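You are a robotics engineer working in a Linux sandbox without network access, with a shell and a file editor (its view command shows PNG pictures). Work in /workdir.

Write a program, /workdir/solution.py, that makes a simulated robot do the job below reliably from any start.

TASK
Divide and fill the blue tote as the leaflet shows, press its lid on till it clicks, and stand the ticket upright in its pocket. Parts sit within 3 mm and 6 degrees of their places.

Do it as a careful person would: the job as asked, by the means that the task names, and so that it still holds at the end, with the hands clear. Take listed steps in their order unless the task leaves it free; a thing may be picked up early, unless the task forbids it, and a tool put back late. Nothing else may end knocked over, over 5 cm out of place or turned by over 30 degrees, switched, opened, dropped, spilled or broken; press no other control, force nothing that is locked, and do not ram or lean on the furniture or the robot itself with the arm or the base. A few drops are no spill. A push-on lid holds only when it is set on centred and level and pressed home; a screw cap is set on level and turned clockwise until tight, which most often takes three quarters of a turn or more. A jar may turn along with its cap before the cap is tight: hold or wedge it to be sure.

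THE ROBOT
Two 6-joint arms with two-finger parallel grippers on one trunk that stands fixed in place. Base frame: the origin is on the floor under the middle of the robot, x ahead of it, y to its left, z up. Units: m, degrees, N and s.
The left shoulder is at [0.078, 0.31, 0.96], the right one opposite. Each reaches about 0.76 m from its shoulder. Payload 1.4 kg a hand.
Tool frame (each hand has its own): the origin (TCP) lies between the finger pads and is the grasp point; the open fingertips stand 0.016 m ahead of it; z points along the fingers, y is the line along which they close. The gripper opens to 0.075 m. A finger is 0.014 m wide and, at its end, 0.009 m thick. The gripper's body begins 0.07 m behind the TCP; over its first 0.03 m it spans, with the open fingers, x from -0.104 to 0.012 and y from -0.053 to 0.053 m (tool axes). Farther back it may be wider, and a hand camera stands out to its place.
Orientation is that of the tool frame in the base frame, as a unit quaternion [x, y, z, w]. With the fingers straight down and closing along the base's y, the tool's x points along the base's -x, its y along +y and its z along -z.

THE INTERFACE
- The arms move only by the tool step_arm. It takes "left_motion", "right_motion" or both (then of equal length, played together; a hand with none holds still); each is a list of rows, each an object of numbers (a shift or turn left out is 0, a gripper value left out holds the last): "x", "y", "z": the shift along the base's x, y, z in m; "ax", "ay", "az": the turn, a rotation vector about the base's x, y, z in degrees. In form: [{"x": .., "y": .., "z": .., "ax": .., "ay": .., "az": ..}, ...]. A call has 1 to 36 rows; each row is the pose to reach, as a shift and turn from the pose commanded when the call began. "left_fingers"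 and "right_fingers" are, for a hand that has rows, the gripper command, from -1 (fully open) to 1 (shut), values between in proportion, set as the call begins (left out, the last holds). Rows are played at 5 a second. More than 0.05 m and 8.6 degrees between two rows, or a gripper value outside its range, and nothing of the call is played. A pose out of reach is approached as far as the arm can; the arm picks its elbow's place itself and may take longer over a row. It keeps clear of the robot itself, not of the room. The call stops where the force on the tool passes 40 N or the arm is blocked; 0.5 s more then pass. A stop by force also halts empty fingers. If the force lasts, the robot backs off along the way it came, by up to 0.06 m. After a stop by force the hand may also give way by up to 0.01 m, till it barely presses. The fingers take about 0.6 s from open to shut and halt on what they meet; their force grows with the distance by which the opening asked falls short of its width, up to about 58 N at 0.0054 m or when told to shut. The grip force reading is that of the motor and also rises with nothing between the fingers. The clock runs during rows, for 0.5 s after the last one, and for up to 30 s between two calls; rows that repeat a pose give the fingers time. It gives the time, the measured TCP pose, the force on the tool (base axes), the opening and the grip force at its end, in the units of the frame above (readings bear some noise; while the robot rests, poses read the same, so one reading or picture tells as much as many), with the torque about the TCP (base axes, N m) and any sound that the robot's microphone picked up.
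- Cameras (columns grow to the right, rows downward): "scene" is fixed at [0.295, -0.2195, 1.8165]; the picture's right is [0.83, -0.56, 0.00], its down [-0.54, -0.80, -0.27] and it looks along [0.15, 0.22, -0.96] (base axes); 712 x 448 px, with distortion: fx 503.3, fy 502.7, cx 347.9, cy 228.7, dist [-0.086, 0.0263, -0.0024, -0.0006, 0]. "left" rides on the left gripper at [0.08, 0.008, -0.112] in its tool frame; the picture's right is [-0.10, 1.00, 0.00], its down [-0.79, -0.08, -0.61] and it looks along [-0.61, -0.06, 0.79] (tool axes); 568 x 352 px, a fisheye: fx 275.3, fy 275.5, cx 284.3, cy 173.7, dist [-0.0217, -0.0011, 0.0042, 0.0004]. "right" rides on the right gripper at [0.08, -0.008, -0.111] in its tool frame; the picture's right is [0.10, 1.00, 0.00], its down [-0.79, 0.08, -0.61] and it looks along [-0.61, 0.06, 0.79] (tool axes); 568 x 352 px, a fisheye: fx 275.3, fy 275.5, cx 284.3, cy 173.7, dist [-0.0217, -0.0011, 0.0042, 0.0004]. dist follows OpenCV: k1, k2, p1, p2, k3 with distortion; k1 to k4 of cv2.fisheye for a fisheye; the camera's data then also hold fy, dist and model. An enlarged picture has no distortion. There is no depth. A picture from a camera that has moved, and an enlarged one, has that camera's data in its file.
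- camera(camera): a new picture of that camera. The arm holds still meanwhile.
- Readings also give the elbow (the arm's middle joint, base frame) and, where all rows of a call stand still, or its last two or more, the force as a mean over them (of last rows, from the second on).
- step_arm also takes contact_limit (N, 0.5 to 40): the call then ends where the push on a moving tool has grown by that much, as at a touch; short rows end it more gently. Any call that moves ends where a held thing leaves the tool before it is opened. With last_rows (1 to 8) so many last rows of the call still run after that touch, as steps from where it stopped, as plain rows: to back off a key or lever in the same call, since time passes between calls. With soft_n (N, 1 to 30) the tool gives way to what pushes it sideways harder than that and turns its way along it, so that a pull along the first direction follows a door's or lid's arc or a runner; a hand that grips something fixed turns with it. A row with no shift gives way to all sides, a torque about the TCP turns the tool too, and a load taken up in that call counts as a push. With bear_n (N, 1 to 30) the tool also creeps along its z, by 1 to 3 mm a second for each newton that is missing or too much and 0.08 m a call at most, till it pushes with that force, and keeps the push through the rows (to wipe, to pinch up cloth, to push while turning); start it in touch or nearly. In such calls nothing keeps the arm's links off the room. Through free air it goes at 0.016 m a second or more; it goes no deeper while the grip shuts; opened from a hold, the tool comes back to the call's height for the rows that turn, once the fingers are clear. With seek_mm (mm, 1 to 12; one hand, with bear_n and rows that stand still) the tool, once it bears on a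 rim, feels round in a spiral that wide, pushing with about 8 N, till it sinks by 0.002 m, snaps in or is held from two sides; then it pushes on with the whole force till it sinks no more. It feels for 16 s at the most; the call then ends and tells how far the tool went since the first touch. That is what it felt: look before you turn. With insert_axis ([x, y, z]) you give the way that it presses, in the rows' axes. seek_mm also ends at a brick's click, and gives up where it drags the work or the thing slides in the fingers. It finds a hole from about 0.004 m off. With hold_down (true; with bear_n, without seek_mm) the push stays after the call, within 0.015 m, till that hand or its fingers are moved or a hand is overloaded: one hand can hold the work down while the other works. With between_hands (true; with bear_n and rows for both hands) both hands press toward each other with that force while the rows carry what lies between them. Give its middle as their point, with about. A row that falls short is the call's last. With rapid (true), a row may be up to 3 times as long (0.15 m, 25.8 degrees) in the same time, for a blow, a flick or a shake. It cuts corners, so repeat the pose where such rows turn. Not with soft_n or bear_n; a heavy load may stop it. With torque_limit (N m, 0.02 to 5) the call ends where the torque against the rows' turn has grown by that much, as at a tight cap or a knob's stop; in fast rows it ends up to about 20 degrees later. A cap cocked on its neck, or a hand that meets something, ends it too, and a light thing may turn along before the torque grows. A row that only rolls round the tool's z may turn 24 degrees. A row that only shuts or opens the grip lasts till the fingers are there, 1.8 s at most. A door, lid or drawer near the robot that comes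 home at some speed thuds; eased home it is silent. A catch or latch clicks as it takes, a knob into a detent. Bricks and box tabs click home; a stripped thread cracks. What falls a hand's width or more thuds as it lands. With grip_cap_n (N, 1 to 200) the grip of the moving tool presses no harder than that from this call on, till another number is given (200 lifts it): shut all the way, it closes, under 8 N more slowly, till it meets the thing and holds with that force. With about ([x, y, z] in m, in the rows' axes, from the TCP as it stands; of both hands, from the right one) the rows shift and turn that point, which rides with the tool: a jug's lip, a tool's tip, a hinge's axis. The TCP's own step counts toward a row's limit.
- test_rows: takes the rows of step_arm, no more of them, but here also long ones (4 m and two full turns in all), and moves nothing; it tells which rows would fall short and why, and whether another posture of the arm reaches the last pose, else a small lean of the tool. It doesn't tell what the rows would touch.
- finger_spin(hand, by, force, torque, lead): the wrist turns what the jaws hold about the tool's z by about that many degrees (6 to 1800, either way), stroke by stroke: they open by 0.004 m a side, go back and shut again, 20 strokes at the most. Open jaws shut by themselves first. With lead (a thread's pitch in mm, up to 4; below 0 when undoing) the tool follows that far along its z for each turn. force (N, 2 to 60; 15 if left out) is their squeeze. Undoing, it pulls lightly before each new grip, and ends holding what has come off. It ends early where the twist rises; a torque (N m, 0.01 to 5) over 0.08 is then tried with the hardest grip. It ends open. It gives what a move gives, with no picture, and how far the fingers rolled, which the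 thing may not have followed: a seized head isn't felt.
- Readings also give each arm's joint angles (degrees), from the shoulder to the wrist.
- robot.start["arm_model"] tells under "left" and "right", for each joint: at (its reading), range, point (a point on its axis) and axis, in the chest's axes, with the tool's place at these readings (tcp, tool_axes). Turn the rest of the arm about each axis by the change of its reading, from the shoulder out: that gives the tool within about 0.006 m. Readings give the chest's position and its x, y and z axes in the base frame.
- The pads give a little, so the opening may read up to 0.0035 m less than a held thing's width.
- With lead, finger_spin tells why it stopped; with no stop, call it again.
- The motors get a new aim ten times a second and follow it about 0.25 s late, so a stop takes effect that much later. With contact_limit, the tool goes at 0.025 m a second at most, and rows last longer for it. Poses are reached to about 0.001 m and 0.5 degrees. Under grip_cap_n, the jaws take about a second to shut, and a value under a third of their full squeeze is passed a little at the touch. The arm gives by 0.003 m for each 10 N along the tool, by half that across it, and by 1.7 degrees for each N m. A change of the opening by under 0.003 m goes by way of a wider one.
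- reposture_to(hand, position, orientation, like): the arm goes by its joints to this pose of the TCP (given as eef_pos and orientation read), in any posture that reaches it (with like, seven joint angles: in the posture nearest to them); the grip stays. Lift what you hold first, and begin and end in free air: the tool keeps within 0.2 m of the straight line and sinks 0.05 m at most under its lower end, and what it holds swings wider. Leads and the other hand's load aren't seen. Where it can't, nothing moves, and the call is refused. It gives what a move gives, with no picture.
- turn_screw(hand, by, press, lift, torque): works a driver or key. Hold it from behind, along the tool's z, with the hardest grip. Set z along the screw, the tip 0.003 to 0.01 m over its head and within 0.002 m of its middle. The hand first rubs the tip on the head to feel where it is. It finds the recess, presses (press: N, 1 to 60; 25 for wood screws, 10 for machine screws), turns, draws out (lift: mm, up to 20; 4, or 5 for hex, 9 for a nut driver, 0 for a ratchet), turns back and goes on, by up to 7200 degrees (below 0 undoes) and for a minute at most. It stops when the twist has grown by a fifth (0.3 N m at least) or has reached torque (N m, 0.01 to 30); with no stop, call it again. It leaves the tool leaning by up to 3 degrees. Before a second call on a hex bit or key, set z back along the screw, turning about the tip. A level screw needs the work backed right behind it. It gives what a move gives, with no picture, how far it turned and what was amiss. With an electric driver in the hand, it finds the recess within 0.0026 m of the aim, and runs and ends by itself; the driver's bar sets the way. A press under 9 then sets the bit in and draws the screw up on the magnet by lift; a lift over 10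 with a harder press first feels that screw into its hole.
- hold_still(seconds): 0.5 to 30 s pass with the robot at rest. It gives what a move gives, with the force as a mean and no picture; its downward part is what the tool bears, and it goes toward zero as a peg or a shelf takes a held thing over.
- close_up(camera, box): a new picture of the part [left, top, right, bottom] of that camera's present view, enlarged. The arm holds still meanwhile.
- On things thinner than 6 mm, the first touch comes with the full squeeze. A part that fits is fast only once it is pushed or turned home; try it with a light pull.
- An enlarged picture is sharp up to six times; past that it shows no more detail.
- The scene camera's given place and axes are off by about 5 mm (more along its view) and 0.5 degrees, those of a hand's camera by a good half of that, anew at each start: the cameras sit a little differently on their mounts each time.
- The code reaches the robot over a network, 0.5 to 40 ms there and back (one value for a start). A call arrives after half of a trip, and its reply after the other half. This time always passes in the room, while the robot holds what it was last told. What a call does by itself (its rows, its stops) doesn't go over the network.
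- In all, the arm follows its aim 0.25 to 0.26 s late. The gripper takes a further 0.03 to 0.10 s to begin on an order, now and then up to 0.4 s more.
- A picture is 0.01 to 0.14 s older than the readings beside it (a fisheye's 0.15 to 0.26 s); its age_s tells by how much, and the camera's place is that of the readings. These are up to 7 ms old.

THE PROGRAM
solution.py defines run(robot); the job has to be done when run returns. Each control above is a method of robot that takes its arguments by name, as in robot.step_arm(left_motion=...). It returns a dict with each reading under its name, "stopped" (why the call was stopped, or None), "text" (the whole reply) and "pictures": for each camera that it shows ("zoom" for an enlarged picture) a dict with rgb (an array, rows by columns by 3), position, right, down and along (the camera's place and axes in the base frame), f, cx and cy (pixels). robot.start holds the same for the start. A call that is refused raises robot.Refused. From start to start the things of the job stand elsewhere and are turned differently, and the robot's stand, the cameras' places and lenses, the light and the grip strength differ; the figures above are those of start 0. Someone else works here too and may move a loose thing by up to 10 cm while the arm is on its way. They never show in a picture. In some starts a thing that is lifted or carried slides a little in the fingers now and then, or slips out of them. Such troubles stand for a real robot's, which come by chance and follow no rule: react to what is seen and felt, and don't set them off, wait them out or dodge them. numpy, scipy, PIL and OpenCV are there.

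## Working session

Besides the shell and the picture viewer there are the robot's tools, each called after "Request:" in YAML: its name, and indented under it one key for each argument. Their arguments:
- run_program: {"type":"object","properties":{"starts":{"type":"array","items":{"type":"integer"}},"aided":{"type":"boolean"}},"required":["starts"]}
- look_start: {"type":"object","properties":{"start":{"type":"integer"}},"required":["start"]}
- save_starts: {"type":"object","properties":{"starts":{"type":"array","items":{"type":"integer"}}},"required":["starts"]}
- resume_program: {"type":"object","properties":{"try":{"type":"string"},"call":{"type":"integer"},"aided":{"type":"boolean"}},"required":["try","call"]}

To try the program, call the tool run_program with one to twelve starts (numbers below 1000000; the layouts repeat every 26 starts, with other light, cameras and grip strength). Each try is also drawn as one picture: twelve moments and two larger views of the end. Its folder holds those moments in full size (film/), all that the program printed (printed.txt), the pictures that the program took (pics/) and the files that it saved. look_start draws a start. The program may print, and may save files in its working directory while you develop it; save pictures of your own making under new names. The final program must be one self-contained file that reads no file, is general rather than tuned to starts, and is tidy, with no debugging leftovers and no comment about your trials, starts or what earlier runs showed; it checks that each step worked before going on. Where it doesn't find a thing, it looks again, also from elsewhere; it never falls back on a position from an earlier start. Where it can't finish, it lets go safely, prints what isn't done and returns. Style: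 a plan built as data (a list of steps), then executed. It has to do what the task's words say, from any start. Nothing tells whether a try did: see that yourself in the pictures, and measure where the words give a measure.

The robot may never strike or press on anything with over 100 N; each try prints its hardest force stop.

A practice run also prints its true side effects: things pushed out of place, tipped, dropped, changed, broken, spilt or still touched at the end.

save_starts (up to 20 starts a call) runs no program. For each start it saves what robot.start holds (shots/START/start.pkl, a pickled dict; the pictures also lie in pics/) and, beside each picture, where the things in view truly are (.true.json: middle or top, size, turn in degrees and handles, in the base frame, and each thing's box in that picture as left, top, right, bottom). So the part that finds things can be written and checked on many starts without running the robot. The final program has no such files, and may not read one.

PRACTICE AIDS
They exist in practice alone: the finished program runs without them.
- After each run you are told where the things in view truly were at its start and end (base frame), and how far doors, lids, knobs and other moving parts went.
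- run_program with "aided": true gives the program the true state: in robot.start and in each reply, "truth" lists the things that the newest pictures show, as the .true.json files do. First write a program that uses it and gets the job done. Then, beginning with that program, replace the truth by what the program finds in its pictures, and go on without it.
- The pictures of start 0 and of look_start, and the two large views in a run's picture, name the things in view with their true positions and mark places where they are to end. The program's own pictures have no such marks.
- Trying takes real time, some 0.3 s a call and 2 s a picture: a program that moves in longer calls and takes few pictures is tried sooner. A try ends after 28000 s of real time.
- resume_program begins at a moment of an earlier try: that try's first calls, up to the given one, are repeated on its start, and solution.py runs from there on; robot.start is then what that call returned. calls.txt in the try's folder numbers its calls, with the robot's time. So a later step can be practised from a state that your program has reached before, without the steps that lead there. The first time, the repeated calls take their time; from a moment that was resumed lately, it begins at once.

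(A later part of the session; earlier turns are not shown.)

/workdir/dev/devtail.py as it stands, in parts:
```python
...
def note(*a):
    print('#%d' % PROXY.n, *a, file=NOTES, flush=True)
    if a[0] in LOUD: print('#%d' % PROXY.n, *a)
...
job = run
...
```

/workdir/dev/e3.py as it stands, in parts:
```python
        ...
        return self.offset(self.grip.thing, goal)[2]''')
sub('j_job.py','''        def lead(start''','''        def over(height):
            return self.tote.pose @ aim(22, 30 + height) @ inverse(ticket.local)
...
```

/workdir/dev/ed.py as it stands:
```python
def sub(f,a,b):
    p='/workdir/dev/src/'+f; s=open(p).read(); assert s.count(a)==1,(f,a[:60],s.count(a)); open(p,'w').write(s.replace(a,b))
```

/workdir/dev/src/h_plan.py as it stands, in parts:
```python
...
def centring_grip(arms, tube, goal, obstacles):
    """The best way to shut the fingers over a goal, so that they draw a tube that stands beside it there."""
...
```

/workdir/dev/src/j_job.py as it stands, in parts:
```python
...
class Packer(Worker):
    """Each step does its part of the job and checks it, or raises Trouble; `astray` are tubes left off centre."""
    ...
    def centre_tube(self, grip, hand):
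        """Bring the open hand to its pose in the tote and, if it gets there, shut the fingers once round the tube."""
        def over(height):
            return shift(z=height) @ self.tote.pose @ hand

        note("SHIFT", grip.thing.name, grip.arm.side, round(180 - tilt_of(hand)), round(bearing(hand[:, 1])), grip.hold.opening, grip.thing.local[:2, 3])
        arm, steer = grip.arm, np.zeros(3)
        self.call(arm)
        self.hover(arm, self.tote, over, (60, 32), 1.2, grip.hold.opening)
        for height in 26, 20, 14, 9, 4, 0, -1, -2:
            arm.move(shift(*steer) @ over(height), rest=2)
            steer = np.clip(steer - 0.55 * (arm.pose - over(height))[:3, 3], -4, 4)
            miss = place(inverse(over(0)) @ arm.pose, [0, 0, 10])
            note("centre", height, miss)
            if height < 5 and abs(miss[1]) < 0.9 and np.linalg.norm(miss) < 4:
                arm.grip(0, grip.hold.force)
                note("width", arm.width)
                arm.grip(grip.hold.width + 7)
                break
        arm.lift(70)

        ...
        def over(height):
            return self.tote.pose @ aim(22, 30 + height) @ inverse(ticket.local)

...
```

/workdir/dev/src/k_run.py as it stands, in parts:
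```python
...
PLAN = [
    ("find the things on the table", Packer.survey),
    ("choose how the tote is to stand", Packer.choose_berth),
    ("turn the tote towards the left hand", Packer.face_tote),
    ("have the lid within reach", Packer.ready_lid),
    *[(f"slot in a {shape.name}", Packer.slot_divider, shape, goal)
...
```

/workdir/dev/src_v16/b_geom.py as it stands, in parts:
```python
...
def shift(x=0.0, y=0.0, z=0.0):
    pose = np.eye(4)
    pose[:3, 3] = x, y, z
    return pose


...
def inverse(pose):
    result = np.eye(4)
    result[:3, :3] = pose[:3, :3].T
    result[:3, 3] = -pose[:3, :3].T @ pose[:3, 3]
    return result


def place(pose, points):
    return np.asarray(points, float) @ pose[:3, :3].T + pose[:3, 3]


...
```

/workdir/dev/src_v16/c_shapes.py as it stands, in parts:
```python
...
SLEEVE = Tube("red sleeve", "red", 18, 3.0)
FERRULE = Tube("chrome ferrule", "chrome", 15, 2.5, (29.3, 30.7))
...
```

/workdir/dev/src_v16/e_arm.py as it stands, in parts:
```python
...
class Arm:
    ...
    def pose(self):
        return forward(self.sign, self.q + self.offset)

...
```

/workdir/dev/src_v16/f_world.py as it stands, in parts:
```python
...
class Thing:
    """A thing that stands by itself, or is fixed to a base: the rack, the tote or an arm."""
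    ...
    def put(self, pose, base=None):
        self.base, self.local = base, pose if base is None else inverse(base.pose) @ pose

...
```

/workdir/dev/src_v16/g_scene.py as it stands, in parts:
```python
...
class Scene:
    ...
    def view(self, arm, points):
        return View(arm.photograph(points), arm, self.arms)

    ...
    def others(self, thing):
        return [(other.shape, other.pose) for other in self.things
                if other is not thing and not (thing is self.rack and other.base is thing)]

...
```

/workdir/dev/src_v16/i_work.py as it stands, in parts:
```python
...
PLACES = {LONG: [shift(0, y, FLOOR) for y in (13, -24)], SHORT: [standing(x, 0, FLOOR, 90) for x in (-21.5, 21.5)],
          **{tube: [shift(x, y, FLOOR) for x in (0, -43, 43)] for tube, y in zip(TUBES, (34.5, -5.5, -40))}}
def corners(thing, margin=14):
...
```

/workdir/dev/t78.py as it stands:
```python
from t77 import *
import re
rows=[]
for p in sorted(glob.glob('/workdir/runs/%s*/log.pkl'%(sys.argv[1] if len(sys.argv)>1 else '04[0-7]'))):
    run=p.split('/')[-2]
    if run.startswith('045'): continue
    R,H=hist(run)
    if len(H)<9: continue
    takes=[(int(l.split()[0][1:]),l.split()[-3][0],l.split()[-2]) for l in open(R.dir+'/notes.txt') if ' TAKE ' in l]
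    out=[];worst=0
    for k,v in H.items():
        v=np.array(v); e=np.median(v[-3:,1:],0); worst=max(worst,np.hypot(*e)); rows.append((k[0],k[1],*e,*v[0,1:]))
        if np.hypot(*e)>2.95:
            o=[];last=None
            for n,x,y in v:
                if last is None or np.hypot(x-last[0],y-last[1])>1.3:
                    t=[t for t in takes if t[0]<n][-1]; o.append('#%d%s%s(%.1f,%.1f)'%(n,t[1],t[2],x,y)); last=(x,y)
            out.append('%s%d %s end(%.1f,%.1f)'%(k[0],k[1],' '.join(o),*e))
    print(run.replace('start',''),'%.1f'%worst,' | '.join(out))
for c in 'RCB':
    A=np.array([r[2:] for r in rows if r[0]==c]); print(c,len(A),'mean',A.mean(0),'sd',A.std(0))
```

```bash
cd /workdir/dev; sed -n 1,400p src/i_work.py
```

```text
# ---------------------------------------------------------------- handling things

SURE = {TOTE: 0.6, CLOSED: 0.5, LID: 0.6, RACK: 0.45, LONG: 0.5, SHORT: 0.5,
        TICKET: 0.35, SLEEVE: 0.35, FERRULE: 0.35, SPACER: 0.35}
DIM = 0.18
IN_HAND = (2, 1, 2, 0.3, 2, 0.4), (5, 2, 6, 0.3, 8, 0.4)
IN_SLOT = (1.5, 0.1, 0.02, 3, 0.02, 0.02), (4, 0.1, 0.02, 10, 0.02, 0.02)
EDGE_ON, SLIPPED = (0.1, 1, 0.1, 0.3, 0.1, 0.4), (3, 1, 3, 0.3, 6, 0.4)
TOPPLED = (90, TABLE), (62, TABLE), (38, TABLE), (90, MAT + 42), (60, MAT + 25), (30, MAT + 10)
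DRAWS = (12, 6), (20, 10), (28, 14), (36, 20)
SLIDE = (-1.2, 0, 5), (-1.2, 0.5, 0.5), (0.3, 1, -0.5), (1.8, 1, -1.5), (1.8, 0.5, -5), (0.6, 0, -8), (0, 0, -12)
FLOOR = 4.0
PLACES = {LONG: [shift(0, y, FLOOR) for y in (13, -24)], SHORT: [standing(x, 0, FLOOR, 90) for x in (-21.5, 21.5)],
          **{tube: [shift(x, y, FLOOR) for x in (0, -43, 43)] for tube, y in zip(TUBES, (34.5, -5.5, -40))}}


def corners(thing, margin=14):
    shape = thing.shape
    if shape in TUBES:
        low, high = (-shape.radius, -shape.radius, 0), (shape.radius, shape.radius, shape.height)
    else:
        low, high = shape.low.min(0), shape.high.max(0)
    return place(thing.pose, list(itertools.product(*zip(np.subtract(low, margin), np.add(high, margin)))))


class Worker(Scene):
    """Picks things up and sets them down, looking before each touch.

    `faint` counts how often a thing didn't show well from close by, though a search found it just there.
    """

    def __init__(self, robot):
        super().__init__(robot)
        self.grip, self.faint = None, collections.Counter()

    def refit(self, view, thing, *spreads):
        """Update a thing from a view, trying the spreads in turn; tell whether it was seen."""
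        sure = DIM if thing.shape is LONG and thing.base is self.tote else SURE[thing.shape]
        for spread in spreads:
            match = view.fit(self.group(thing), thing.pose, spread, self.others(thing))
            if thing is self.rack and match.score > 0.3:
                match = self.refit_rack(view, match)
            if match.score > sure * 0.8**self.faint[thing] and match.points > 45:
                thing.put(match.pose, thing.base)
                return True
        return False

    def refit_rack(self, view, match):
        """Better a match of the rack by seeing how each plate sits and leans in its slot."""
        rack = self.rack
        for _ in range(2):
            rack.put(match.pose)
            for part in self.things:
                if part.base is rack:
                    self.refit(view, part, *IN_SLOT)
            match = view.fit(self.group(rack), levelled(rack.pose, rack.position[2]), CLOSE, self.others(rack))
        return match

    def refit_held(self, view):
        """See how the held thing sits: square to the pads, along which it can slide and turn."""
        thing, hold = self.grip.thing, self.grip.hold.pose
        thing.local = twist(untwist(thing.local @ hold) * [1, 1, 1, 0, 1, 0]) @ inverse(hold)
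        if thing.shape in (LONG, SHORT) and self.grip.is_firm():
            self.refit(view, thing, EDGE_ON)
            thing.put(view.fit_end(thing.shape, thing.pose), thing.base)
            return self.refit(view, thing, EDGE_ON)
        if thing.shape in TUBES and self.grip.is_firm():
            return self.refit_held_tube(view, thing, hold)
        order = [1, 0, 2, 4, 3, 5] if abs(hold[0, 1]) > 0.7 else slice(None)
        return self.grip.is_firm() and self.refit(view, thing, *np.array(IN_HAND)[:, order])

    def refit_held_tube(self, view, tube, hold):
        """A tube that is in plain sight and doesn't match well has slid down between the pads or swung about them."""
        def fit(guess, spread):
            return view.fit([appearance(tube.shape, guess)], guess, spread, self.others(tube))

        match, pads = fit(tube.pose, IN_HAND[0]), shift(*place(hold, [0, 0, 10]))
        if match.score < 0.46 and match.points > 45:
            moves = [pads @ turn("y", swing) @ shift(z=-slide) @ inverse(pads)
                     for swing in (0, -15, 15) for slide in (0, 8, 16, 24)]
            slipped = [fit(tube.base.pose @ inverse(hold) @ move, SLIPPED) for move in moves]
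            note("SLID", tube.name, round(match.score, 2), [round(m.score, 2) for m in slipped])
            enough = np.clip(match.score + 0.12, 0.38, 0.44)
            better = [other for other in slipped if other.score > enough and other.points > 45]
            match = max([match] + better, key=lambda other: other.score)
        note("HELD", tube.name, round(match.score, 2), match.points, untwist(inverse(tube.pose) @ match.pose))
        if match.score > SURE[tube.shape] and match.points > 45:
            tube.put(match.pose, tube.base)
        return match.score > SURE[tube.shape]

    def traces(self, views, thing, area):
        """Where the views may show a thing at rest, as (match, pose); a tube may have toppled."""
        others = [(other.shape, other.pose) for other in self.things if thing not in (other, other.base)]
        rests = [(self.group(thing), np.eye(4), {self.tote: MAT, self.rack: RACK_FLOOR}.get(thing, TABLE))]
        if thing.shape in TUBES:
            for tilt, floor in TOPPLED:
                toppled = thing.shape.leaning(tilt)
                shape, offset = appearance(thing.shape, toppled)
                rests.append(([(shape, toppled @ offset)], toppled, floor))
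        if thing is self.lid:
            rests += [(alone(LID), np.eye(4), MAT + 42)]
        for group, offset, floor in rests:
            on_tote = floor > RACK_FLOOR
            within = self.tote.position[:2] + [[-75], [75]] if on_tote else area
            for _, match in self.spot(views, group, floor, within, others):
                as_seen = thing in (self.tote, self.lid) or leans(offset)
                pose = (match.pose if as_seen else levelled(match.pose, floor)) @ offset
                turned = thing in (self.tote, self.rack) and pose[:3, 0] @ thing.pose[:3, 0] < 0
                afloat = on_tote and apart(match.pose, self.tote.pose) > 85 or abs(match.pose[2, 3] - floor) > 20
                if leans(offset):
                    upper_half = place(pose, [[0, 0, z] for z in (30, 45, 60)])
                    afloat |= clearance(upper_half, others) > thing.shape.radius + 8
                    match = Match(match.pose, match.information, 0.85 * match.score, match.points)
                middle = place(pose, [[0, 0, 45 if thing is self.lid else thing.shape.height / 2]])
                plain = match.score > max(SURE[thing.shape], 0.45) and match.points > 90
                if plain and not turned and not afloat and clearance(middle, others) > (3 if on_tote else 8):
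                    yield match, pose

    def find(self, arm, thing):
        """Look for a thing that isn't where it was, from one side after another and at last all over the table."""
        found = []
        for side in ALL_ROUND:
            views = self.circle(arm, thing.position, [side], 150)
            found += self.traces(views, thing, thing.position[:2] + [[-200], [200]])
            if any(match.score > SURE[thing.shape] + 0.2 and match.points > 140 for match, _ in found):
                break
        else:
            found += self.traces(self.sweep(), thing, AREA)
        if not found:
            raise Trouble(f"the {thing.name} can't be found")
        _, pose = max(found, key=lambda trace: trace[0].merit - apart(trace[1], thing.pose) / 2000)
        note("FOUND", thing.name, pose[:3, 3], (pose - thing.pose)[:3, 3], round(tilt_of(pose)), [(round(m.score, 2), m.points) for m, _ in found])
        in_tote = inverse(self.tote.pose) @ pose
        if thing.shape in TUBES and tilt_of(pose) < 15 and np.abs(in_tote[:2, 3]).max() < 55:
            thing.put(self.tote.pose @ levelled(in_tote, FLOOR), self.tote)
        else:
            thing.put(pose)

    def hover(self, arm, stand, target, heights, tolerance, width=None, rise=35):
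        """Bring the tool to `target(height)`, which depends on `stand`, till the camera sees it there."""
        stage, held = 0, self.grip and self.grip.thing
        for _ in range(8):
            arm.settle(arm.within_reach(target(heights[stage])), rise, width=width if stage or held else 0)
            view = self.view(arm, np.vstack([corners(thing) for thing in (stand, held) if thing]))
            if held and not (self.refit_held(view) or stage and self.grip.is_firm()):
                raise Trouble(f"the {held.name} isn't seen in the fingers")
            if not self.refit(view, stand, NEAR if tilt_of(stand.pose) < 15 else LYING):
                expected = stand.pose
                self.find(arm, stand)
                self.faint[stand] = self.faint[stand] + 1 if apart(expected, stand.pose) < 4 else 0
                raise Trouble(f"the {stand.name} wasn't where it had been")
            point = held.local if held else shift(z=16)
            wanted, reached = arm.within_reach(target(heights[stage])) @ point, arm.pose @ point
            error, off = untwist(inverse(wanted) @ reached), apart(wanted, reached)
            note("hover", stand.name, error)
            if stage and off < tolerance and np.abs(error[3:]).max() < 1.5 * tolerance:
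                break
            stage = int(off < 15)
        if not stage or off > 2 * tolerance + 1 or arm.margin(target(0)) < -4:
            raise Trouble(f"the hand doesn't come to rest over the {stand.name}")

    def fetch(self, grip):
        """Line the fingers up over a thing and grip it."""
        arm, thing, hold = grip.arm, grip.thing, grip.hold
        thing.put(thing.pose @ grip.start, thing.base)
        self.call(arm)
        stand, aim = thing.base or thing, hold.pose
        for tries_left in range(5, -1, -1):
            self.hover(arm, stand, lambda z: shift(z=z) @ thing.gripped @ aim, (60, 28), 2.0, hold.opening)
            arm.move(thing.gripped @ aim, step=10, rest=2)
            miss = place(inverse(arm.pose) @ thing.gripped @ hold.pose, [0, 0, 10])[0]
            note("down", untwist(inverse(arm.target) @ arm.pose), round(miss, 1))
            if abs(miss) < hold.slack + 0.3 * (tries_left < 3) or not tries_left:
                break
            aim = aim @ shift(0.5 * miss)
            arm.lift(60)
        arm.grip(0, hold.force)
        note("width", arm.width)
        if not grip.is_firm():
            arm.grip(hold.opening)
            arm.lift(70)
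            if thing.shape in TUBES:
                self.find(arm, thing)
            raise Trouble(f"the fingers missed the {thing.name}")
        grip.home = thing.gripped
        thing.put(grip.home, arm)
        thing.local[1, 3] = 0 if thing is not self.tote else thing.local[1, 3]
        self.grip = grip

    def release(self, gap, base=None):
        arm, thing = self.grip.arm, self.grip.thing
        self.grip = None
        thing.put(thing.pose, base)
        arm.grip(min(arm.width + gap, OPEN))
        arm.lift(70)

    def easiest(self, shape, goal, reserve=0):
        """The best grip on any thing of a shape that isn't in its place; one in the tote or toppled comes first."""
        loose = [thing for thing in self.things if thing.shape is shape and not thing.in_place]
        if not loose:
            self.note_tubes(self.sweep())
            raise Trouble(f"a {shape.name} is missing")
        loose = [thing for thing in loose if apart(thing.pose, self.tote.pose) < 90] or loose
        return min((best_grip(self.arms, thing, self.tote.pose @ goal, self.others(thing), reserve) for thing in loose),
                   key=lambda grip: (grip.cost + 100 * (tilt_of(grip.thing.pose) < 15), grip.thing.position[0]))

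    def take(self, shape, goal):
        """Pick up the handiest thing of a shape, unless one is held; return the arm, the thing and its goal."""
        if not self.grip:
            grip = self.easiest(shape, goal)
            for _ in range(4 * (shape not in PLATES)):
                if grip.cost < np.inf or not (self.relay(grip.thing, goal) or self.make_room(grip.thing)):
                    break
                grip = self.easiest(shape, goal)
            if grip.cost == np.inf:
                grip = self.easiest(shape, goal, STRETCH)
            if grip.cost == np.inf:
                raise Trouble(f"the {shape.name} is out of reach")
            note("TAKE", shape.name, grip.arm.side, round(180 - tilt_of(grip.hold.pose)), round(grip.cost, 1))
            racked = grip.thing.base is self.rack
            self.fetch(grip)
            grip.passing = False
            if racked:
                self.draw_rack()
            grip.arm.lift(85)
        return self.grip.arm, self.grip.thing, goal @ self.grip.end

    def drawn_racks(self):
        """Poses of the rack a little nearer than it first stood."""
        return [self.rack_home @ shift(y=-way) @ turn("z", sense * angle) for way, angle in DRAWS for sense in (-1, 1)]

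    def short_cost(self, rack, tote):
        """How hard it is to take the short dividers that are left from the rack to the tote, at those poses."""
        others = [(other.shape, other.pose) for other in self.things
                  if other.base is None and other not in (self.rack, self.tote)]
        shorts = [part for part in self.things if part.base is self.rack and part.shape is SHORT]
        if shorts and clearance(place(rack, RACK.top_edge()[0]), others + [(TOTE, tote)]) < 3:
            return np.inf
        others += [(RACK, rack), (TOTE, tote)] + [(LONG, tote @ goal) for goal in PLACES[LONG]]
        moved = [Thing(SHORT, rack @ levelled(part.local, 0)) for part in shorts]
        return max((best_grip([self.left], short, tote @ goal, others, RESERVE).cost
                    for short in moved for goal in PLACES[SHORT]), default=0)

    def draw_rack(self):
        """Draw the rack a little nearer by the gripped divider, if those behind it are hard to reach."""
        arm, rack = self.grip.arm, self.rack
        now, *places = [levelled(pose, rack.position[2]) for pose in [rack.pose] + self.drawn_racks()]
        hand = inverse(now) @ arm.pose
        costs = [max(self.short_cost(pose, self.tote.pose), 6) if arm.margin(pose @ hand) > -3 else np.inf
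                 for pose in places]
        if min(costs) + 1 < self.short_cost(now, self.tote.pose):
            note("DRAW", np.argmin(costs) + 1, np.array(costs))
            arm.drag(places[np.argmin(costs)] @ hand)
            note("DRAW", untwist(inverse(places[np.argmin(costs)] @ hand) @ arm.pose))
            rack.put(levelled(arm.pose @ inverse(hand), now[2, 3]))

    def free_spots(self, thing):
        """Places among the other things where a thing can stand on the table, the nearest first."""
        about = np.array([other.position for other in self.things if other.base is None]
                         + [self.berth[:3, 3] + [90, -250, 0]])
        yaws = np.add((0, -25, 25, -45, 45) if thing is self.lid else (0,), bearing(thing.pose[:, 0]))
        spots = [standing(x, y, TABLE, yaw) for x in np.arange(self.berth[0, 3], about[:, 0].max(), 20)
                 for y in np.arange(about[:, 1].min(), about[:, 1].max(), 20) for yaw in yaws]
        rim, others = thing.shape.top_edge()[0] * [1, 1, 0.2], self.others(thing)
        far = max(place(thing.pose, rim)[:, 0].max(), about[:, 0].max() + 20)
        for spot in sorted(spots, key=lambda spot: apart(spot, thing.pose))[:400 * len(yaws)]:
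            points = place(spot, rim)
            out_of_the_way = thing is self.lid or apart(spot, self.berth) > 160
            if out_of_the_way and points[:, 0].max() <= far and clearance(points, others) > 22:
                yield spot

    def best_stop(self, thing, stops, later, most):
        """Cost, grip and stop of the first (stop, goal) pair that a thing easily goes by, or of the best of `most`."""
        ways = [(np.inf, None, None)]
        grips = best_grips(self.arms, thing, (stop for stop, _ in stops), self.others(thing))
        for (stop, goal), grip in zip(stops, grips):
            if grip.cost < np.inf:
                onward = best_grip(self.arms, Thing(thing.shape, stop), goal, later, 2 * RESERVE)
                ways.append((onward.cost + grip.cost / 10, grip, stop))
                if onward.cost < 5.5 or len(ways) > most:
                    break
        return min(ways, key=lambda way: way[0])

    def relay(self, thing, goal, later=(), away_from=()):
        """Set a thing on a free spot from which a grip takes it to its goal, the `later` bodies being there too.

        A toppled tube that can't be stood up is laid down so that it can. Tell whether a way was found.
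        """
        spots = [spot for spot in self.free_spots(thing) if all(apart(spot, pose) > 130 for pose in away_from)]
        later = later or self.others(thing)
        cost, grip, spot = self.best_stop(thing, [(spot, self.tote.pose @ goal) for spot in spots], later, 40)
        if cost == np.inf and tilt_of(thing.pose) > 45:
            stops = [(spot @ turn("z", yaw) @ thing.shape.leaning(90), spot)
                     for spot in spots[::3] for yaw in range(0, 180, 30)]
            cost, grip, spot = self.best_stop(thing, stops, later, 60)
        if cost < np.inf:
            note("RELAY", thing.name, thing.position, spot[:3, 3], grip.arm.side, round(180 - tilt_of(grip.hold.pose)))
            self.fetch(grip)
            grip.arm.lift(85)
            self.set_down(spot @ grip.end)
        return cost < np.inf

    def make_room(self, thing):
        """Move the nearest tube away from a thing that the hands can't get at; tell whether there was one."""
        middle = thing.pose @ shift(z=30)
        tubes = [tube for tube in self.things if tube.shape in TUBES and tube is not thing and tube.base is None]
        return any(self.relay(tube, PLACES[tube.shape][0], away_from=[middle])
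                   for tube in sorted(tubes, key=lambda tube: apart(tube.pose, middle))
                   if apart(tube.pose, middle) < thing.shape.span + 90)

    def set_down(self, spot):
        """Put the held thing on the table."""
        arm, thing = self.grip.arm, self.grip.thing
        arm.settle(shift(z=40) @ spot @ inverse(thing.local), 45)
        self.refit_held(self.view(arm, corners(thing)))
        arm.settle(shift(z=20) @ spot @ inverse(thing.local), 30)
        arm.move(shift(z=-3) @ spot @ inverse(thing.local), step=7, rest=2)
        self.release(18)
        thing.put(shift(*(thing.pose - spot)[:2, 3]) @ spot)

    def offset(self, thing, goal):
        return untwist(inverse(self.tote.pose @ goal) @ thing.pose)

    def line_up(self, goal, heights, tolerance=1.0):
        def over(height):
            return self.tote.pose @ shift(z=height) @ goal @ inverse(self.grip.thing.local)

        self.hover(self.grip.arm, self.tote, over, heights, tolerance)

    def guide(self, poses, swing=0.0, pitch=0.0):
        """Lead the held thing through poses in the tote's frame, shoulder and wrist pulling by `swing` and `pitch`."""
        arm, thing = self.grip.arm, self.grip.thing
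        poses = [self.tote.pose @ pose @ inverse(thing.local) for pose in poses]
        arm.target = poses[-1]
        arm.play([arm.joints(pose) + [swing, 0, 0, pitch, 0, 0] for pose in poses + poses[-1:] * 2])

    def lower(self, goal, path):
        """Lower the held thing along (x, y, z) steps from its goal; tell the height that it got to."""
        self.guide([goal @ shift(*step) for step in path])
        note("lower", path[-1][2], self.offset(self.grip.thing, goal), self.grip.arm.reply[self.grip.arm.side + "_ft_force"])
        return self.offset(self.grip.thing, goal)[2]

    def sink(self, goal, heights, ahead=0.0):
        """Lower the held thing to one height after another, each step steered against the stray of the last."""
        steer = np.zeros(3)
        for z in heights:
            wanted = np.array([ahead if z < 30 else ahead / 2, 0, z])
            self.lower(goal, [wanted + steer])
            yield z, self.offset(self.grip.thing, goal)
            stray = self.offset(self.grip.thing, goal)[:3] - wanted
            steer = np.clip(steer - [0.65, 0.55, 0.4] * stray, [-4, -4, -9], 4)

    def slide_in(self, mouth, bias, aside):
        """A divider comes down a little to one end of its slot and slides along till that end drops in too.

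        It leans as little as the arm needs to hold it above the slot.
        """
        arm, hand = self.grip.arm, inverse(self.grip.thing.local)
        mouth = max((mouth @ turn("x", lean) for lean in sorted(range(-4, 5), key=abs)),
                    key=lambda pose: min(arm.margin(self.tote.pose @ shift(z=16) @ pose @ hand), 3))
        outward = (inverse(self.tote.pose @ mouth) @ turn("z", arm.radial(self.tote.position)))[:2, :2]
        along, inward = np.array([np.sign(outward[0] @ [1, -1]), 0]), np.array([0, -outward[1, 0]])
        self.line_up(mouth @ shift(*(bias - 1.2) * along), (24, 11))
        return self.lower(mouth, [(*(bias + x) * along + y * inward + [0, aside], z) for x, y, z in SLIDE])

    def recover(self, afresh):
        """Rise clear after a trouble and look for a thing that has left the fingers; `afresh` puts a held one down."""
        for arm in self.arms:
            if arm.pose[2, 3] < 860:
                if 0.7 < arm.width < 8 and not self.grip:
                    arm.grip(arm.width + 12)
                arm.lift(865 - arm.pose[2, 3])
        if self.grip:
            self.grip.arm.grip(0, self.grip.hold.force)
            if not self.grip.is_firm():
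                arm, thing, self.grip = self.grip.arm, self.grip.thing, None
                note("DROP", thing.name, thing.position, place(inverse(self.tote.pose), thing.position))
                thing.put(levelled(thing.pose, TABLE))
                self.find(arm, thing)
            elif self.grip.passing or afresh and self.grip.thing.shape not in PLATES:
                self.put_aside()

    def put_aside(self):
        """Set the held thing down where it came from or, if that was in the tote or aslant, on a free spot."""
        arm, thing, home = self.grip.arm, self.grip.thing, self.grip.home
        if thing is not self.tote and (leans(home) or apart(home, self.tote.pose) < 90):
            spots = (spot @ way for spot in self.free_spots(thing) for way in symmetries(thing.shape, spot))
            home = next((spot for spot in spots if arm.margin(shift(z=40) @ spot @ inverse(thing.local)) > 5), home)
        self.set_down(home)

    def withdraw(self):
        """Set down whatever is still held, and take both hands away."""
        if self.grip:
            self.put_aside()
        for arm in self.arms:
            self.park(arm)
```

```bash
cd /workdir/dev; cat src/k_run.py; cat devtail.py; sed -n 1,90p src/f_world.py
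```

```text
# ---------------------------------------------------------------- the plan and its execution

TRIES = 9
PLAN = [
    ("find the things on the table", Packer.survey),
    ("choose how the tote is to stand", Packer.choose_berth),
    ("turn the tote towards the left hand", Packer.face_tote),
    ("have the lid within reach", Packer.ready_lid),
    *[(f"slot in a {shape.name}", Packer.slot_divider, shape, goal)
      for shape in (LONG, SHORT) for goal in PLACES[shape]],
    *[(words.format(shape.name), Packer.stand_tube, shape, goal) for shape in TUBES
      for words in ("stand a {} in its cell", "see that a {} has kept its place") for goal in PLACES[shape]],
    ("press the lid on till it clicks", Packer.close_tote),
    ("stand the ticket in its pocket", Packer.pocket_ticket),
    ("see that the ticket stands upright", Packer.check_ticket),
]


def attempt(robot, packer, words, action, *arguments):
    """Do a step, again after each trouble; tell whether it worked."""
    packer.faint.clear()
    for count in range(TRIES):
        try:
            if count:
                packer.recover(afresh=count in (3, 5, 7))
            action(packer, *arguments)
            return True
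        except (Trouble, robot.Refused, ValueError, cv2.error) as trouble:
            note("trouble", trouble)
            print(f"Trouble while trying to {words}: {trouble}")
    return False


def run(robot):
    packer = Packer(robot)
    done = len(list(itertools.takewhile(lambda step: attempt(robot, packer, *step), PLAN)))
    clear = attempt(robot, packer, "take the hands away", Packer.withdraw)
    undone = list(dict.fromkeys(step[0] for step in PLAN[done:])) + ["take the hands away"] * (not clear)
    undone += [f"centre a {tube.name} in its cell" for tube in packer.astray]
    if undone:
        print("Not done: " + "; ".join(undone))
    else:
        print("The tote is filled and shut, and the ticket stands in its pocket.")


# ---------------------------------------------------------------- development only
import pickle, time, traceback
np.set_printoptions(suppress=True, linewidth=200, precision=1)
SHAPES = {s.name: s for s in (TOTE, CLOSED, LID, RACK, LONG, SHORT, TICKET) + TUBES}
class Proxy:
    def __init__(self, robot): self.robot, self.start, self.Refused, self.n, self.last, self.calls = robot, robot.start, robot.Refused, 0, robot.start, []
    def __getattr__(self, name):
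        def call(**k):
            r = getattr(self.robot, name)(**k); self.n += 1
            if name != 'close_up':
                self.last = r; self.calls.append((self.n, {a: b for a, b in r.items() if a not in ('pictures', 'truth')}))
                tail = r['text'].split('\n')[0]
                if 'commanded pose now' in r['text'] and not r['stopped'] or r.get('heard') and 'snap' not in str(r['heard']):
                    print('  #%d' % self.n, r['stopped'], [l[:150] for l in r['text'].split('\n') if any(w in l for w in ('click', 'thud', 'heard', 'sound', 'short'))])
            else: self.truth = r.get('truth')
            return r
        return call
FITS = []
NOTES = open('notes.txt', 'w')
def note(*a):
    print('#%d' % PROXY.n, *a, file=NOTES, flush=True)
    if a[0] in LOUD: print('#%d' % PROXY.n, *a)
LOUD = ('LID', 'PRESS', 'TROUBLE')
_init, _fit = View.__init__, View.fit
def init(self, picture, arm, hands):
    _init(self, picture, arm, hands); self.n = PROXY.n; self.truth = PROXY.truth
    self.rec = dict(n=self.n, side=arm.side, q=arm.q, f=self.focal, c=self.centre, hands=[(h.width, h.pose) for h in hands], truth=self.truth, offset=arm.offset, mount=arm.mount)
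def fit(self, group, guess, spread, others=()):
    m = _fit(self, group, guess, spread, others)
    FITS.append(dict(view=self.rec, offset=self.arm.offset, mount=self.arm.mount, group=[(s.name, p) for s, p in group], guess=guess, spread=spread, others=[(s.name, p) for s, p in others], pose=m.pose, score=m.score, points=m.points, info=m.information, last=self.n == PROXY.n))
    return m
View.__init__, View.fit = init, fit
def save(w, extra=None):
    ix = lambda b: None if b is None else b.side if isinstance(b, Arm) else w.things.index(b)
    pickle.dump(dict(arms=[{k: v for k, v in a.__dict__.items() if k not in ('robot', 'reply', 'lens')} for a in w.arms], lens=[{k: v for k, v in a.lens.items() if k != 'rgb'} for a in w.arms],
                     things=[(t.name, t.local, ix(t.base)) for t in w.things], extra=extra, n=PROXY.n), open('state%03d.pkl' % PROXY.n, 'wb'))
def restore(cls, robot, path):
    d = pickle.load(open(path, 'rb')); w = cls.__new__(cls); w.arms = []
    for a, lens in zip(d['arms'], d['lens']):
        arm = Arm.__new__(Arm); arm.__dict__.update(a); arm.robot, arm.lens, arm.reply = robot, lens, robot.start; w.arms.append(arm)
    w.left, w.right = w.arms; w.things = []
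    for n, local, _ in d['things']: t = Thing(SHAPES[n], local); w.things.append(t)
    for t, (_, _, b) in zip(w.things, d['things']): t.base = None if b is None else getattr(w, b) if isinstance(b, str) else w.things[b]
    w.tote, w.lid, w.rack = [[t for t in w.things if t.shape is s][0] for s in (TOTE, LID, RACK)]; PROXY.n = d['n']
    return w, d['extra']
job = run
def run(robot):
    global PROXY
    PROXY = Proxy(robot); t0 = time.time()
    try: main(PROXY)
    except Exception: traceback.print_exc(limit=-3, file=__import__('sys').stdout)
    finally: pickle.dump((FITS, PROXY.calls), open('log.pkl', 'wb')); print('calls', PROXY.n, 'time', PROXY.last['time'])
# ---------------------------------------------------------------- what stands where

class Thing:
    """A thing that stands by itself, or is fixed to a base: the rack, the tote or an arm."""

    def __init__(self, shape, pose, base=None):
        self.shape, self.name = shape, shape.name
        self.in_place, self.tries = False, 0
        self.put(pose, base)

    def put(self, pose, base=None):
        self.base, self.local = base, pose if base is None else inverse(base.pose) @ pose

    @property
    def pose(self):
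        return self.local if self.base is None else self.base.pose @ self.local

    @property
    def position(self):
        return self.pose[:3, 3]

    @property
    def gripped(self):
        """Its pose once the fingers have shut on it: they set a divider that leans in the rack straight."""
        racked = self.shape in (LONG, SHORT) and isinstance(self.base, Thing) and self.base.shape is RACK
        return self.base.pose @ levelled(self.local, 0) if racked else self.pose


def alone(shape):
    return [(shape, np.eye(4))]


def levelled(pose, floor):
    return standing(*pose[:2, 3], floor, bearing(pose[:, 0]))


def leans(pose):
    return 15 < tilt_of(pose) < 80


def apart(first, second):
    return np.hypot(*(first - second)[:2, 3])


def clearance(points, bodies):
    """The least distance between some points and some (shape, pose) pairs, up to 30."""
    least = 30
    for shape, pose in bodies:
        local = (points - pose[:3, 3]) @ pose[:3, :3]
        near = local[:, 0]**2 + local[:, 1]**2 < (shape.span + least)**2
        if near.any():
            least = min(least, shape.distance(local[near]).min())
    return least


def calibrate(sightings):
    """Set the arms' joint offsets and camera mounts so that the sightings agree and stand level.

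    A sighting is a view, the match found in it, the thing seen and the height it stands on.
    """
    arms = list({view.arm: 0 for view, _, _, _ in sightings})
    floors = {thing: floor for _, _, thing, floor in sightings}
    starts = {thing: levelled(thing.pose, floor) for thing, floor in floors.items()}
    play = np.array([0.25, 0.12, 0.12, 0.12, 0.15, 0.15])
    seen = []
    for view, match, thing, _ in sightings:
        relative = inverse(view.eye) @ match.pose
        sway = np.transpose([untwist(inverse(match.pose) @ view.arm.eye_at(view.q + step) @ relative)
                             for step in np.diag(play)])
        noise = 4 * np.linalg.inv(match.information) + sway @ sway.T + np.diag([0.3, 0.3, 0.3, 0.1, 0.1, 0.1])**2
        seen.append((view, relative, thing, np.linalg.inv(np.linalg.cholesky(noise))))
    on_mat, on_table = [50, 50, 1.5, 0.8, 0.8, 20], [50, 50, 0.3, 0.1, 0.1, 20]
    spread = np.r_[np.tile([1.5] * 6 + [2.0] * 3 + [0.3] * 3, len(arms)),
                   np.ravel([on_mat if thing.shape is TOTE else on_table for thing in starts])]

    def adopt(scaled):
        """Give the arms and things these values, and return the weighted errors that are left."""
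        values = (scaled * spread).reshape(-1, 6)
        for arm, offset, mount in zip(arms, values[0::2], values[1::2]):
            arm.offset, arm.mount = offset, arm.nominal_mount @ twist(mount)
        poses = {thing: start @ twist(value) for (thing, start), value in zip(starts.items(), values[2 * len(arms):])}
        errors = [weight @ untwist(inverse(poses[thing]) @ view.eye @ relative)
                  for view, relative, thing, weight in seen]
        for thing, pose in poses.items():
            thing.put(pose)
        return np.concatenate([error / (1 + error @ error / 25)**0.25 for error in errors] + [scaled])

    adopt(least_squares(adopt, np.zeros(len(spread)), max_nfev=15).x)
```

```bash
cd /workdir/dev; python3 - <<'E'
from ed import sub
sub('j_job.py','''            miss = place(inverse(over(0)) @ arm.pose, [0, 0, 10])
''','''            miss = place(inverse(over(0)) @ arm.pose, [0, 0, 10]) - [0, 0, 10]
''')
E
cat > xc.py <<'E'
LOUD=('FOUND','RELAY','DROP','FEW')
_m=Packer.measure_tube
def measure(self,tube,goal):
    off=_m(self,tube,goal)
    k=[i for i,g in enumerate(PLACES[tube.shape]) if g is goal][0]
    row=all(t.in_place or t is tube for t in self.things if t.shape is tube.shape)
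    if row and not hasattr(tube,'forced') and tube.tries>1 and (k==0 or k==1+(tube.shape is FERRULE)):
        tube.forced=True
        if tube.shape is not SLEEVE:
            way=(1,-1)[PROXY.n%2]*(4 if tube.shape is FERRULE else 6)
            tube.put(self.tote.pose@goal@shift(way*0.1),self.tote)
            g=centring_grip(self.arms,Thing(tube.shape,self.tote.pose@goal@shift(-way*0.5)),self.tote.pose@goal@shift(way*0.6),self.others(tube))
            if g.cost<np.inf:
                note('SPOIL',way); g.thing=tube; self.centre_tube(g,goal@shift(way*0.95)@g.end@g.hold.pose); return _m(self,tube,goal)+0.4
        elif k: return off
        return 9
    return off
Packer.measure_tube=measure
PLAN[-3:]=[("look",Packer.measure_last)] if hasattr(Packer,'measure_last') else [("look",lambda p:[p.view(p.right,corners(p.tote))])]
def main(robot): job(robot)
E
sh build.sh xc.py; (timeout 600 python3 t78.py 04 > /tmp/t78.txt 2>&1 &)
```

```text
1931 solution.py
```

Request:
run_program:
  starts: [248,241,247,221,244]
  aided: true

```text
start 248: the program ran to its end; ended at 1117 s after 571 calls; force stops 0; side effects: none; picture: runs/056_start248/film.png
truly, at the start (base frame, m): blue tote middle [0.372, -0.007, 0.765], turned 89.0 degrees; long divider middle [0.372, 0.239, 0.765], turned -87.0 degrees; short divider middle [0.448, 0.243, 0.765], turned -87.0 degrees; long divider middle [0.41, 0.241, 0.765], turned -87.0 degrees; short divider middle [0.486, 0.245, 0.765], turned -87.0 degrees; blacked spacer tube middle [0.311, 0.14, 0.77], turned -178.0 degrees; blacked spacer tube middle [0.364, -0.26, 0.77], turned 132.0 degrees; blacked spacer tube middle [0.569, -0.312, 0.77], turned 119.0 degrees; grooved chrome ferrule middle [0.657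, -0.237, 0.77], turned -59.0 degrees; grooved chrome ferrule middle [0.305, -0.162, 0.77], turned 143.0 degrees; grooved chrome ferrule middle [0.438, -0.3, 0.77], turned 68.0 degrees; anodised grip sleeve middle [0.481, -0.363, 0.77], turned -178.0 degrees; anodised grip sleeve middle [0.537, -0.14, 0.77], turned 5.0 degrees; anodised grip sleeve middle [0.366, -0.17, 0.77], turned 155.0 degrees; batch ticket middle [0.334, 0.238, 0.768], turned -87.0 degrees; tote lid middle [0.544, -0.01, 0.767], turned -90.0 degrees
truly, at the end (base frame, m): blue tote middle [0.373, 0.0, 0.765], turned 135.0 degrees; long divider middle [0.386, 0.013, 0.766], turned -45.0 degrees; short divider middle [0.384, -0.019, 0.766], turned -135.0 degrees; long divider middle [0.36, -0.013, 0.766], turned -45.0 degrees; short divider middle [0.354, 0.012, 0.766], turned -135.0 degrees; blacked spacer tube middle [0.429, -0.005, 0.777], turned 148.0 degrees; blacked spacer tube middle [0.367, 0.055, 0.777], turned -156.0 degrees; blacked spacer tube middle [0.397, 0.025, 0.777], turned 164.0 degrees; grooved chrome ferrule middle [0.343, 0.031, 0.777], turned -9.0 degrees; grooved chrome ferrule middle [0.404, -0.03, 0.777], turned 156.0 degrees; grooved chrome ferrule middle [0.371, 0.001, 0.777], turned 112.0 degrees; anodised grip sleeve middle [0.373, -0.058, 0.777], turned -164.0 degrees; anodised grip sleeve middle [0.343, -0.029, 0.777], turned 33.0 degrees; anodised grip sleeve middle [0.313, 0.001, 0.777], turned 155.0 degrees; batch ticket middle [0.334, 0.238, 0.768], turned -88.0 degrees; tote lid middle [0.544, -0.01, 0.767], turned -90.0 degrees
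Trouble while trying to stand a chrome ferrule in its cell: the right arm stopped: stopped in row 9 (right hand): the held thing left the tool; the commanded pose is now the measured one
#298 DROP chrome ferrule [ 654.9 -244.   827.9] [-373.3  -42.1   85. ]
#300 FOUND chrome ferrule [ 648.8 -243.5  740. ] [-6.1  0.5  0. ] 0 [(0.56, 213)]
The tote is filled and shut, and the ticket stands in its pocket.
calls 571 time 1117.1

start 241: the program ran to its end; ended at 1234 s after 573 calls; force stops 0; side effects: none; picture: runs/056_start241/film.png
truly, at the start (base frame, m): blue tote middle [0.307, 0.045, 0.765], turned -60.0 degrees; long divider middle [0.345, 0.284, 0.765], turned -86.0 degrees; short divider middle [0.421, 0.289, 0.765], turned -86.0 degrees; long divider middle [0.383, 0.286, 0.765], turned -86.0 degrees; short divider middle [0.459, 0.292, 0.765], turned -86.0 degrees; blacked spacer tube middle [0.391, -0.267, 0.77], turned 19.0 degrees; blacked spacer tube middle [0.507, -0.068, 0.77], turned 140.0 degrees; blacked spacer tube middle [0.563, -0.317, 0.77], turned -46.0 degrees; grooved chrome ferrule middle [0.271, -0.134, 0.77], turned -123.0 degrees; grooved chrome ferrule middle [0.227, -0.282, 0.77], turned 7.0 degrees; grooved chrome ferrule middle [0.383, -0.206, 0.77], turned 88.0 degrees; anodised grip sleeve middle [0.257, -0.216, 0.77], turned -142.0 degrees; anodised grip sleeve middle [0.501, -0.191, 0.77], turned 13.0 degrees; anodised grip sleeve middle [0.544, -0.253, 0.77], turned 89.0 degrees; batch ticket middle [0.307, 0.281, 0.768], turned -86.0 degrees; tote lid middle [0.507, 0.108, 0.767], turned -98.0 degrees
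truly, at the end (base frame, m): blue tote middle [0.315, 0.05, 0.765], turned 151.0 degrees; long divider middle [0.324, 0.067, 0.766], turned -29.0 degrees; short divider middle [0.331, 0.035, 0.766], turned -119.0 degrees; long divider middle [0.306, 0.034, 0.766], turned -29.0 degrees; short divider middle [0.294, 0.056, 0.766], turned -119.0 degrees; blacked spacer tube middle [0.294, 0.102, 0.777], turned 95.0 degrees; blacked spacer tube middle [0.37, 0.058, 0.777], turned 138.0 degrees; blacked spacer tube middle [0.332, 0.082, 0.777], turned 14.0 degrees; grooved chrome ferrule middle [0.277, 0.071, 0.777], turned 75.0 degrees; grooved chrome ferrule middle [0.353, 0.032, 0.777], turned 14.0 degrees; grooved chrome ferrule middle [0.315, 0.052, 0.777], turned 133.0 degrees; anodised grip sleeve middle [0.259, 0.035, 0.777], turned -127.0 degrees; anodised grip sleeve middle [0.295, 0.014, 0.777], turned 60.0 degrees; anodised grip sleeve middle [0.334, -0.004, 0.777], turned -155.0 degrees; batch ticket middle [0.306, 0.28, 0.768], turned -85.0 degrees; tote lid middle [0.507, 0.108, 0.767], turned -98.0 degrees
#30 FEW ['tote', 'lid', 'rack', 'short divider', 'short divider', 'long divider', 'long divider', 'ticket', 'red sleeve', 'red sleeve', 'red sleeve', 'black tube', 'black tube', 'black tube', 'chrome ferrule', 'chrome ferrule']
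Trouble while trying to stand a chrome ferrule in its cell: the right arm stopped: stopped in row 9 (right hand): the held thing left the tool; the commanded pose is now the measured one
#299 DROP chrome ferrule [ 259.7 -131.8  834.2] [-50.9 175.8  89.7]
#320 FOUND chrome ferrule [ 278.5 -127.9  755. ] [18.8  3.9 15. ] 90 [(0.69, 101), (0.49, 158), (0.53, 158), (0.54, 139), (0.46, 142), (0.72, 160), (0.57, 158)]
#349 RELAY chrome ferrule [ 278.5 -127.9  755. ] [ 277.7 -156.6  755. ] right 105
The tote is filled and shut, and the ticket stands in its pocket.
calls 573 time 1233.6

start 247: the program ran to its end; ended at 1084 s after 552 calls; force stops 0; side effects: none; picture: runs/056_start247/film.png
truly, at the start (base frame, m): blue tote middle [0.301, -0.013, 0.765], turned -6.0 degrees; long divider middle [0.384, 0.306, 0.765], turned -81.0 degrees; short divider middle [0.459, 0.318, 0.765], turned -81.0 degrees; long divider middle [0.421, 0.312, 0.765], turned -81.0 degrees; short divider middle [0.496, 0.324, 0.765], turned -81.0 degrees; blacked spacer tube middle [0.224, 0.111, 0.77], turned -120.0 degrees; blacked spacer tube middle [0.309, -0.242, 0.77], turned 35.0 degrees; blacked spacer tube middle [0.403, -0.144, 0.77], turned -39.0 degrees; grooved chrome ferrule middle [0.52, -0.267, 0.77], turned -168.0 degrees; grooved chrome ferrule middle [0.408, -0.283, 0.77], turned -117.0 degrees; grooved chrome ferrule middle [0.555, -0.148, 0.77], turned -88.0 degrees; anodised grip sleeve middle [0.465, -0.187, 0.77], turned 146.0 degrees; anodised grip sleeve middle [0.255, -0.142, 0.77], turned 24.0 degrees; anodised grip sleeve middle [0.52, 0.028, 0.77], turned -114.0 degrees; batch ticket middle [0.346, 0.3, 0.768], turned -81.0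 degrees; tote lid middle [0.491, 0.158, 0.767], turned 7.0 degrees
truly, at the end (base frame, m): blue tote middle [0.307, -0.003, 0.765], turned 139.0 degrees; long divider middle [0.32, 0.011, 0.766], turned -41.0 degrees; short divider middle [0.32, -0.021, 0.766], turned -131.0 degrees; long divider middle [0.296, -0.017, 0.766], turned -41.0 degrees; short divider middle [0.288, 0.007, 0.766], turned -131.0 degrees; blacked spacer tube middle [0.299, 0.051, 0.777], turned -160.0 degrees; blacked spacer tube middle [0.364, -0.006, 0.777], turned 145.0 degrees; blacked spacer tube middle [0.328, 0.022, 0.777], turned -19.0 degrees; grooved chrome ferrule middle [0.309, -0.002, 0.777], turned -118.0 degrees; grooved chrome ferrule middle [0.273, 0.027, 0.777], turned -36.0 degrees; grooved chrome ferrule middle [0.342, -0.031, 0.777], turned -55.0 degrees; anodised grip sleeve middle [0.281, -0.034, 0.777], turned -178.0 degrees; anodised grip sleeve middle [0.249, -0.006, 0.777], turned -1.0 degrees; anodised grip sleeve middle [0.313, -0.062, 0.777], turned -140.0 degrees; batch ticket middle [0.342, 0.299, 0.768], turned -81.0 degrees; tote lid middle [0.491, 0.158, 0.767], turned 7.0 degrees
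The tote is filled and shut, and the ticket stands in its pocket.
calls 552 time 1084.1

start 221: the program ran to its end; ended at 480 s after 208 calls; force stops 0; side effects: none; picture: runs/056_start221/film.png
truly, at the start (base frame, m): blue tote middle [0.301, -0.013, 0.765], turned -6.0 degrees; long divider middle [0.384, 0.306, 0.765], turned -81.0 degrees; short divider middle [0.459, 0.318, 0.765], turned -81.0 degrees; long divider middle [0.421, 0.312, 0.765], turned -81.0 degrees; short divider middle [0.496, 0.324, 0.765], turned -81.0 degrees; blacked spacer tube middle [0.224, 0.111, 0.77], turned -120.0 degrees; blacked spacer tube middle [0.309, -0.242, 0.77], turned 35.0 degrees; blacked spacer tube middle [0.403, -0.144, 0.77], turned -39.0 degrees; grooved chrome ferrule middle [0.52, -0.267, 0.77], turned -168.0 degrees; grooved chrome ferrule middle [0.408, -0.283, 0.77], turned -117.0 degrees; grooved chrome ferrule middle [0.555, -0.148, 0.77], turned -88.0 degrees; anodised grip sleeve middle [0.465, -0.187, 0.77], turned 146.0 degrees; anodised grip sleeve middle [0.255, -0.142, 0.77], turned 24.0 degrees; anodised grip sleeve middle [0.52, 0.028, 0.77], turned -114.0 degrees; batch ticket middle [0.346, 0.3, 0.768], turned -81.0 degrees; tote lid middle [0.491, 0.158, 0.767], turned 7.0 degrees
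truly, at the end (base frame, m): blue tote middle [0.298, -0.002, 0.765], turned 88.0 degrees; long divider middle [0.384, 0.306, 0.765], turned -81.0 degrees; short divider middle [0.459, 0.318, 0.765], turned -81.0 degrees; long divider middle [0.421, 0.312, 0.765], turned -81.0 degrees; short divider middle [0.496, 0.324, 0.765], turned -81.0 degrees; blacked spacer tube middle [0.224, 0.111, 0.77], turned -120.0 degrees; blacked spacer tube middle [0.309, -0.242, 0.77], turned 35.0 degrees; blacked spacer tube middle [0.403, -0.144, 0.77], turned -39.0 degrees; grooved chrome ferrule middle [0.52, -0.267, 0.77], turned -168.0 degrees; grooved chrome ferrule middle [0.408, -0.283, 0.77], turned -117.0 degrees; grooved chrome ferrule middle [0.555, -0.148, 0.77], turned -88.0 degrees; anodised grip sleeve middle [0.465, -0.187, 0.77], turned 146.0 degrees; anodised grip sleeve middle [0.255, -0.142, 0.77], turned 24.0 degrees; anodised grip sleeve middle [0.52, 0.028, 0.77], turned -114.0 degrees; batch ticket middle [0.346, 0.3, 0.768], turned -81.0 degrees; tote lid middle [0.491, 0.158, 0.767], turned 7.0 degrees
Trouble while trying to turn the tote towards the left hand: the hand doesn't come to rest over the tote
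Trouble while trying to turn the tote towards the left hand: the hand doesn't come to rest over the tote
Trouble while trying to turn the tote towards the left hand: the hand doesn't come to rest over the tote
Trouble while trying to turn the tote towards the left hand: the hand doesn't come to rest over the tote
Trouble while trying to turn the tote towards the left hand: the hand doesn't come to rest over the tote
Trouble while trying to turn the tote towards the left hand: the hand doesn't come to rest over the tote
Trouble while trying to turn the tote towards the left hand: the hand doesn't come to rest over the tote
Trouble while trying to turn the tote towards the left hand: the hand doesn't come to rest over the tote
Trouble while trying to turn the tote towards the left hand: the hand doesn't come to rest over the tote
Not done: turn the tote towards the left hand; have the lid within reach; slot in a long divider; slot in a short divider; stand a red sleeve in its cell; see that a red sleeve has kept its place; stand a chrome ferrule in its cell; see that a chrome ferrule has kept its place; stand a black tube in its cell; see that a black tube has kept its place; look
calls 208 time 479.8

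start 244: the program ran to its end; ended at 1172 s after 608 calls; force stops 0; side effects: none; picture: runs/056_start244/film.png
truly, at the start (base frame, m): blue tote middle [0.477, 0.09, 0.765], turned -90.0 degrees; long divider middle [0.528, 0.346, 0.765], turned -106.0 degrees; short divider middle [0.601, 0.326, 0.765], turned -106.0 degrees; long divider middle [0.565, 0.336, 0.765], turned -106.0 degrees; short divider middle [0.638, 0.316, 0.765], turned -106.0 degrees; blacked spacer tube middle [0.584, -0.143, 0.77], turned -69.0 degrees; blacked spacer tube middle [0.377, 0.013, 0.77], turned -47.0 degrees; blacked spacer tube middle [0.492, -0.185, 0.77], turned 158.0 degrees; grooved chrome ferrule middle [0.511, -0.112, 0.77], turned 67.0 degrees; grooved chrome ferrule middle [0.396, -0.047, 0.77], turned -8.0 degrees; grooved chrome ferrule middle [0.628, -0.023, 0.77], turned -80.0 degrees; anodised grip sleeve middle [0.76, -0.183, 0.77], turned 106.0 degrees; anodised grip sleeve middle [0.635, -0.264, 0.77], turned -23.0 degrees; anodised grip sleeve middle [0.479, -0.273, 0.77], turned -80.0 degrees; batch ticket middle [0.492, 0.357, 0.768], turned -106.0 degrees; tote lid middle [0.642, 0.137, 0.767], turned 79.0 degrees
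truly, at the end (base frame, m): blue tote middle [0.455, 0.1, 0.765], turned -31.0 degrees; long divider middle [0.465, 0.116, 0.766], turned 149.0 degrees; short divider middle [0.439, 0.115, 0.766], turned 59.0 degrees; long divider middle [0.445, 0.084, 0.766], turned 149.0 degrees; short divider middle [0.476, 0.094, 0.766], turned 59.0 degrees; blacked spacer tube middle [0.473, 0.047, 0.777], turned -44.0 degrees; blacked spacer tube middle [0.4, 0.092, 0.777], turned -41.0 degrees; blacked spacer tube middle [0.436, 0.073, 0.777], turned -173.0 degrees; grooved chrome ferrule middle [0.453, 0.099, 0.777], turned 88.0 degrees; grooved chrome ferrule middle [0.417, 0.122, 0.777], turned 18.0 degrees; grooved chrome ferrule middle [0.491, 0.08, 0.777], turned -59.0 degrees; anodised grip sleeve middle [0.512, 0.111, 0.777], turned -167.0 degrees; anodised grip sleeve middle [0.475, 0.134, 0.777], turned 17.0 degrees; anodised grip sleeve middle [0.439, 0.156, 0.777], turned -66.0 degrees; batch ticket middle [0.464, 0.389, 0.768], turned -126.0 degrees; tote lid middle [0.642, 0.137, 0.767], turned 79.0 degrees
#371 FOUND chrome ferrule [ 612.  -132.3  740. ] [-22.8 -75.9   0. ] 0 [(0.6, 213)]
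Trouble while trying to stand a chrome ferrule in its cell: the chrome ferrule wasn't where it had been
The tote is filled and shut, and the ticket stands in its pocket.
calls 608 time 1171.6
```

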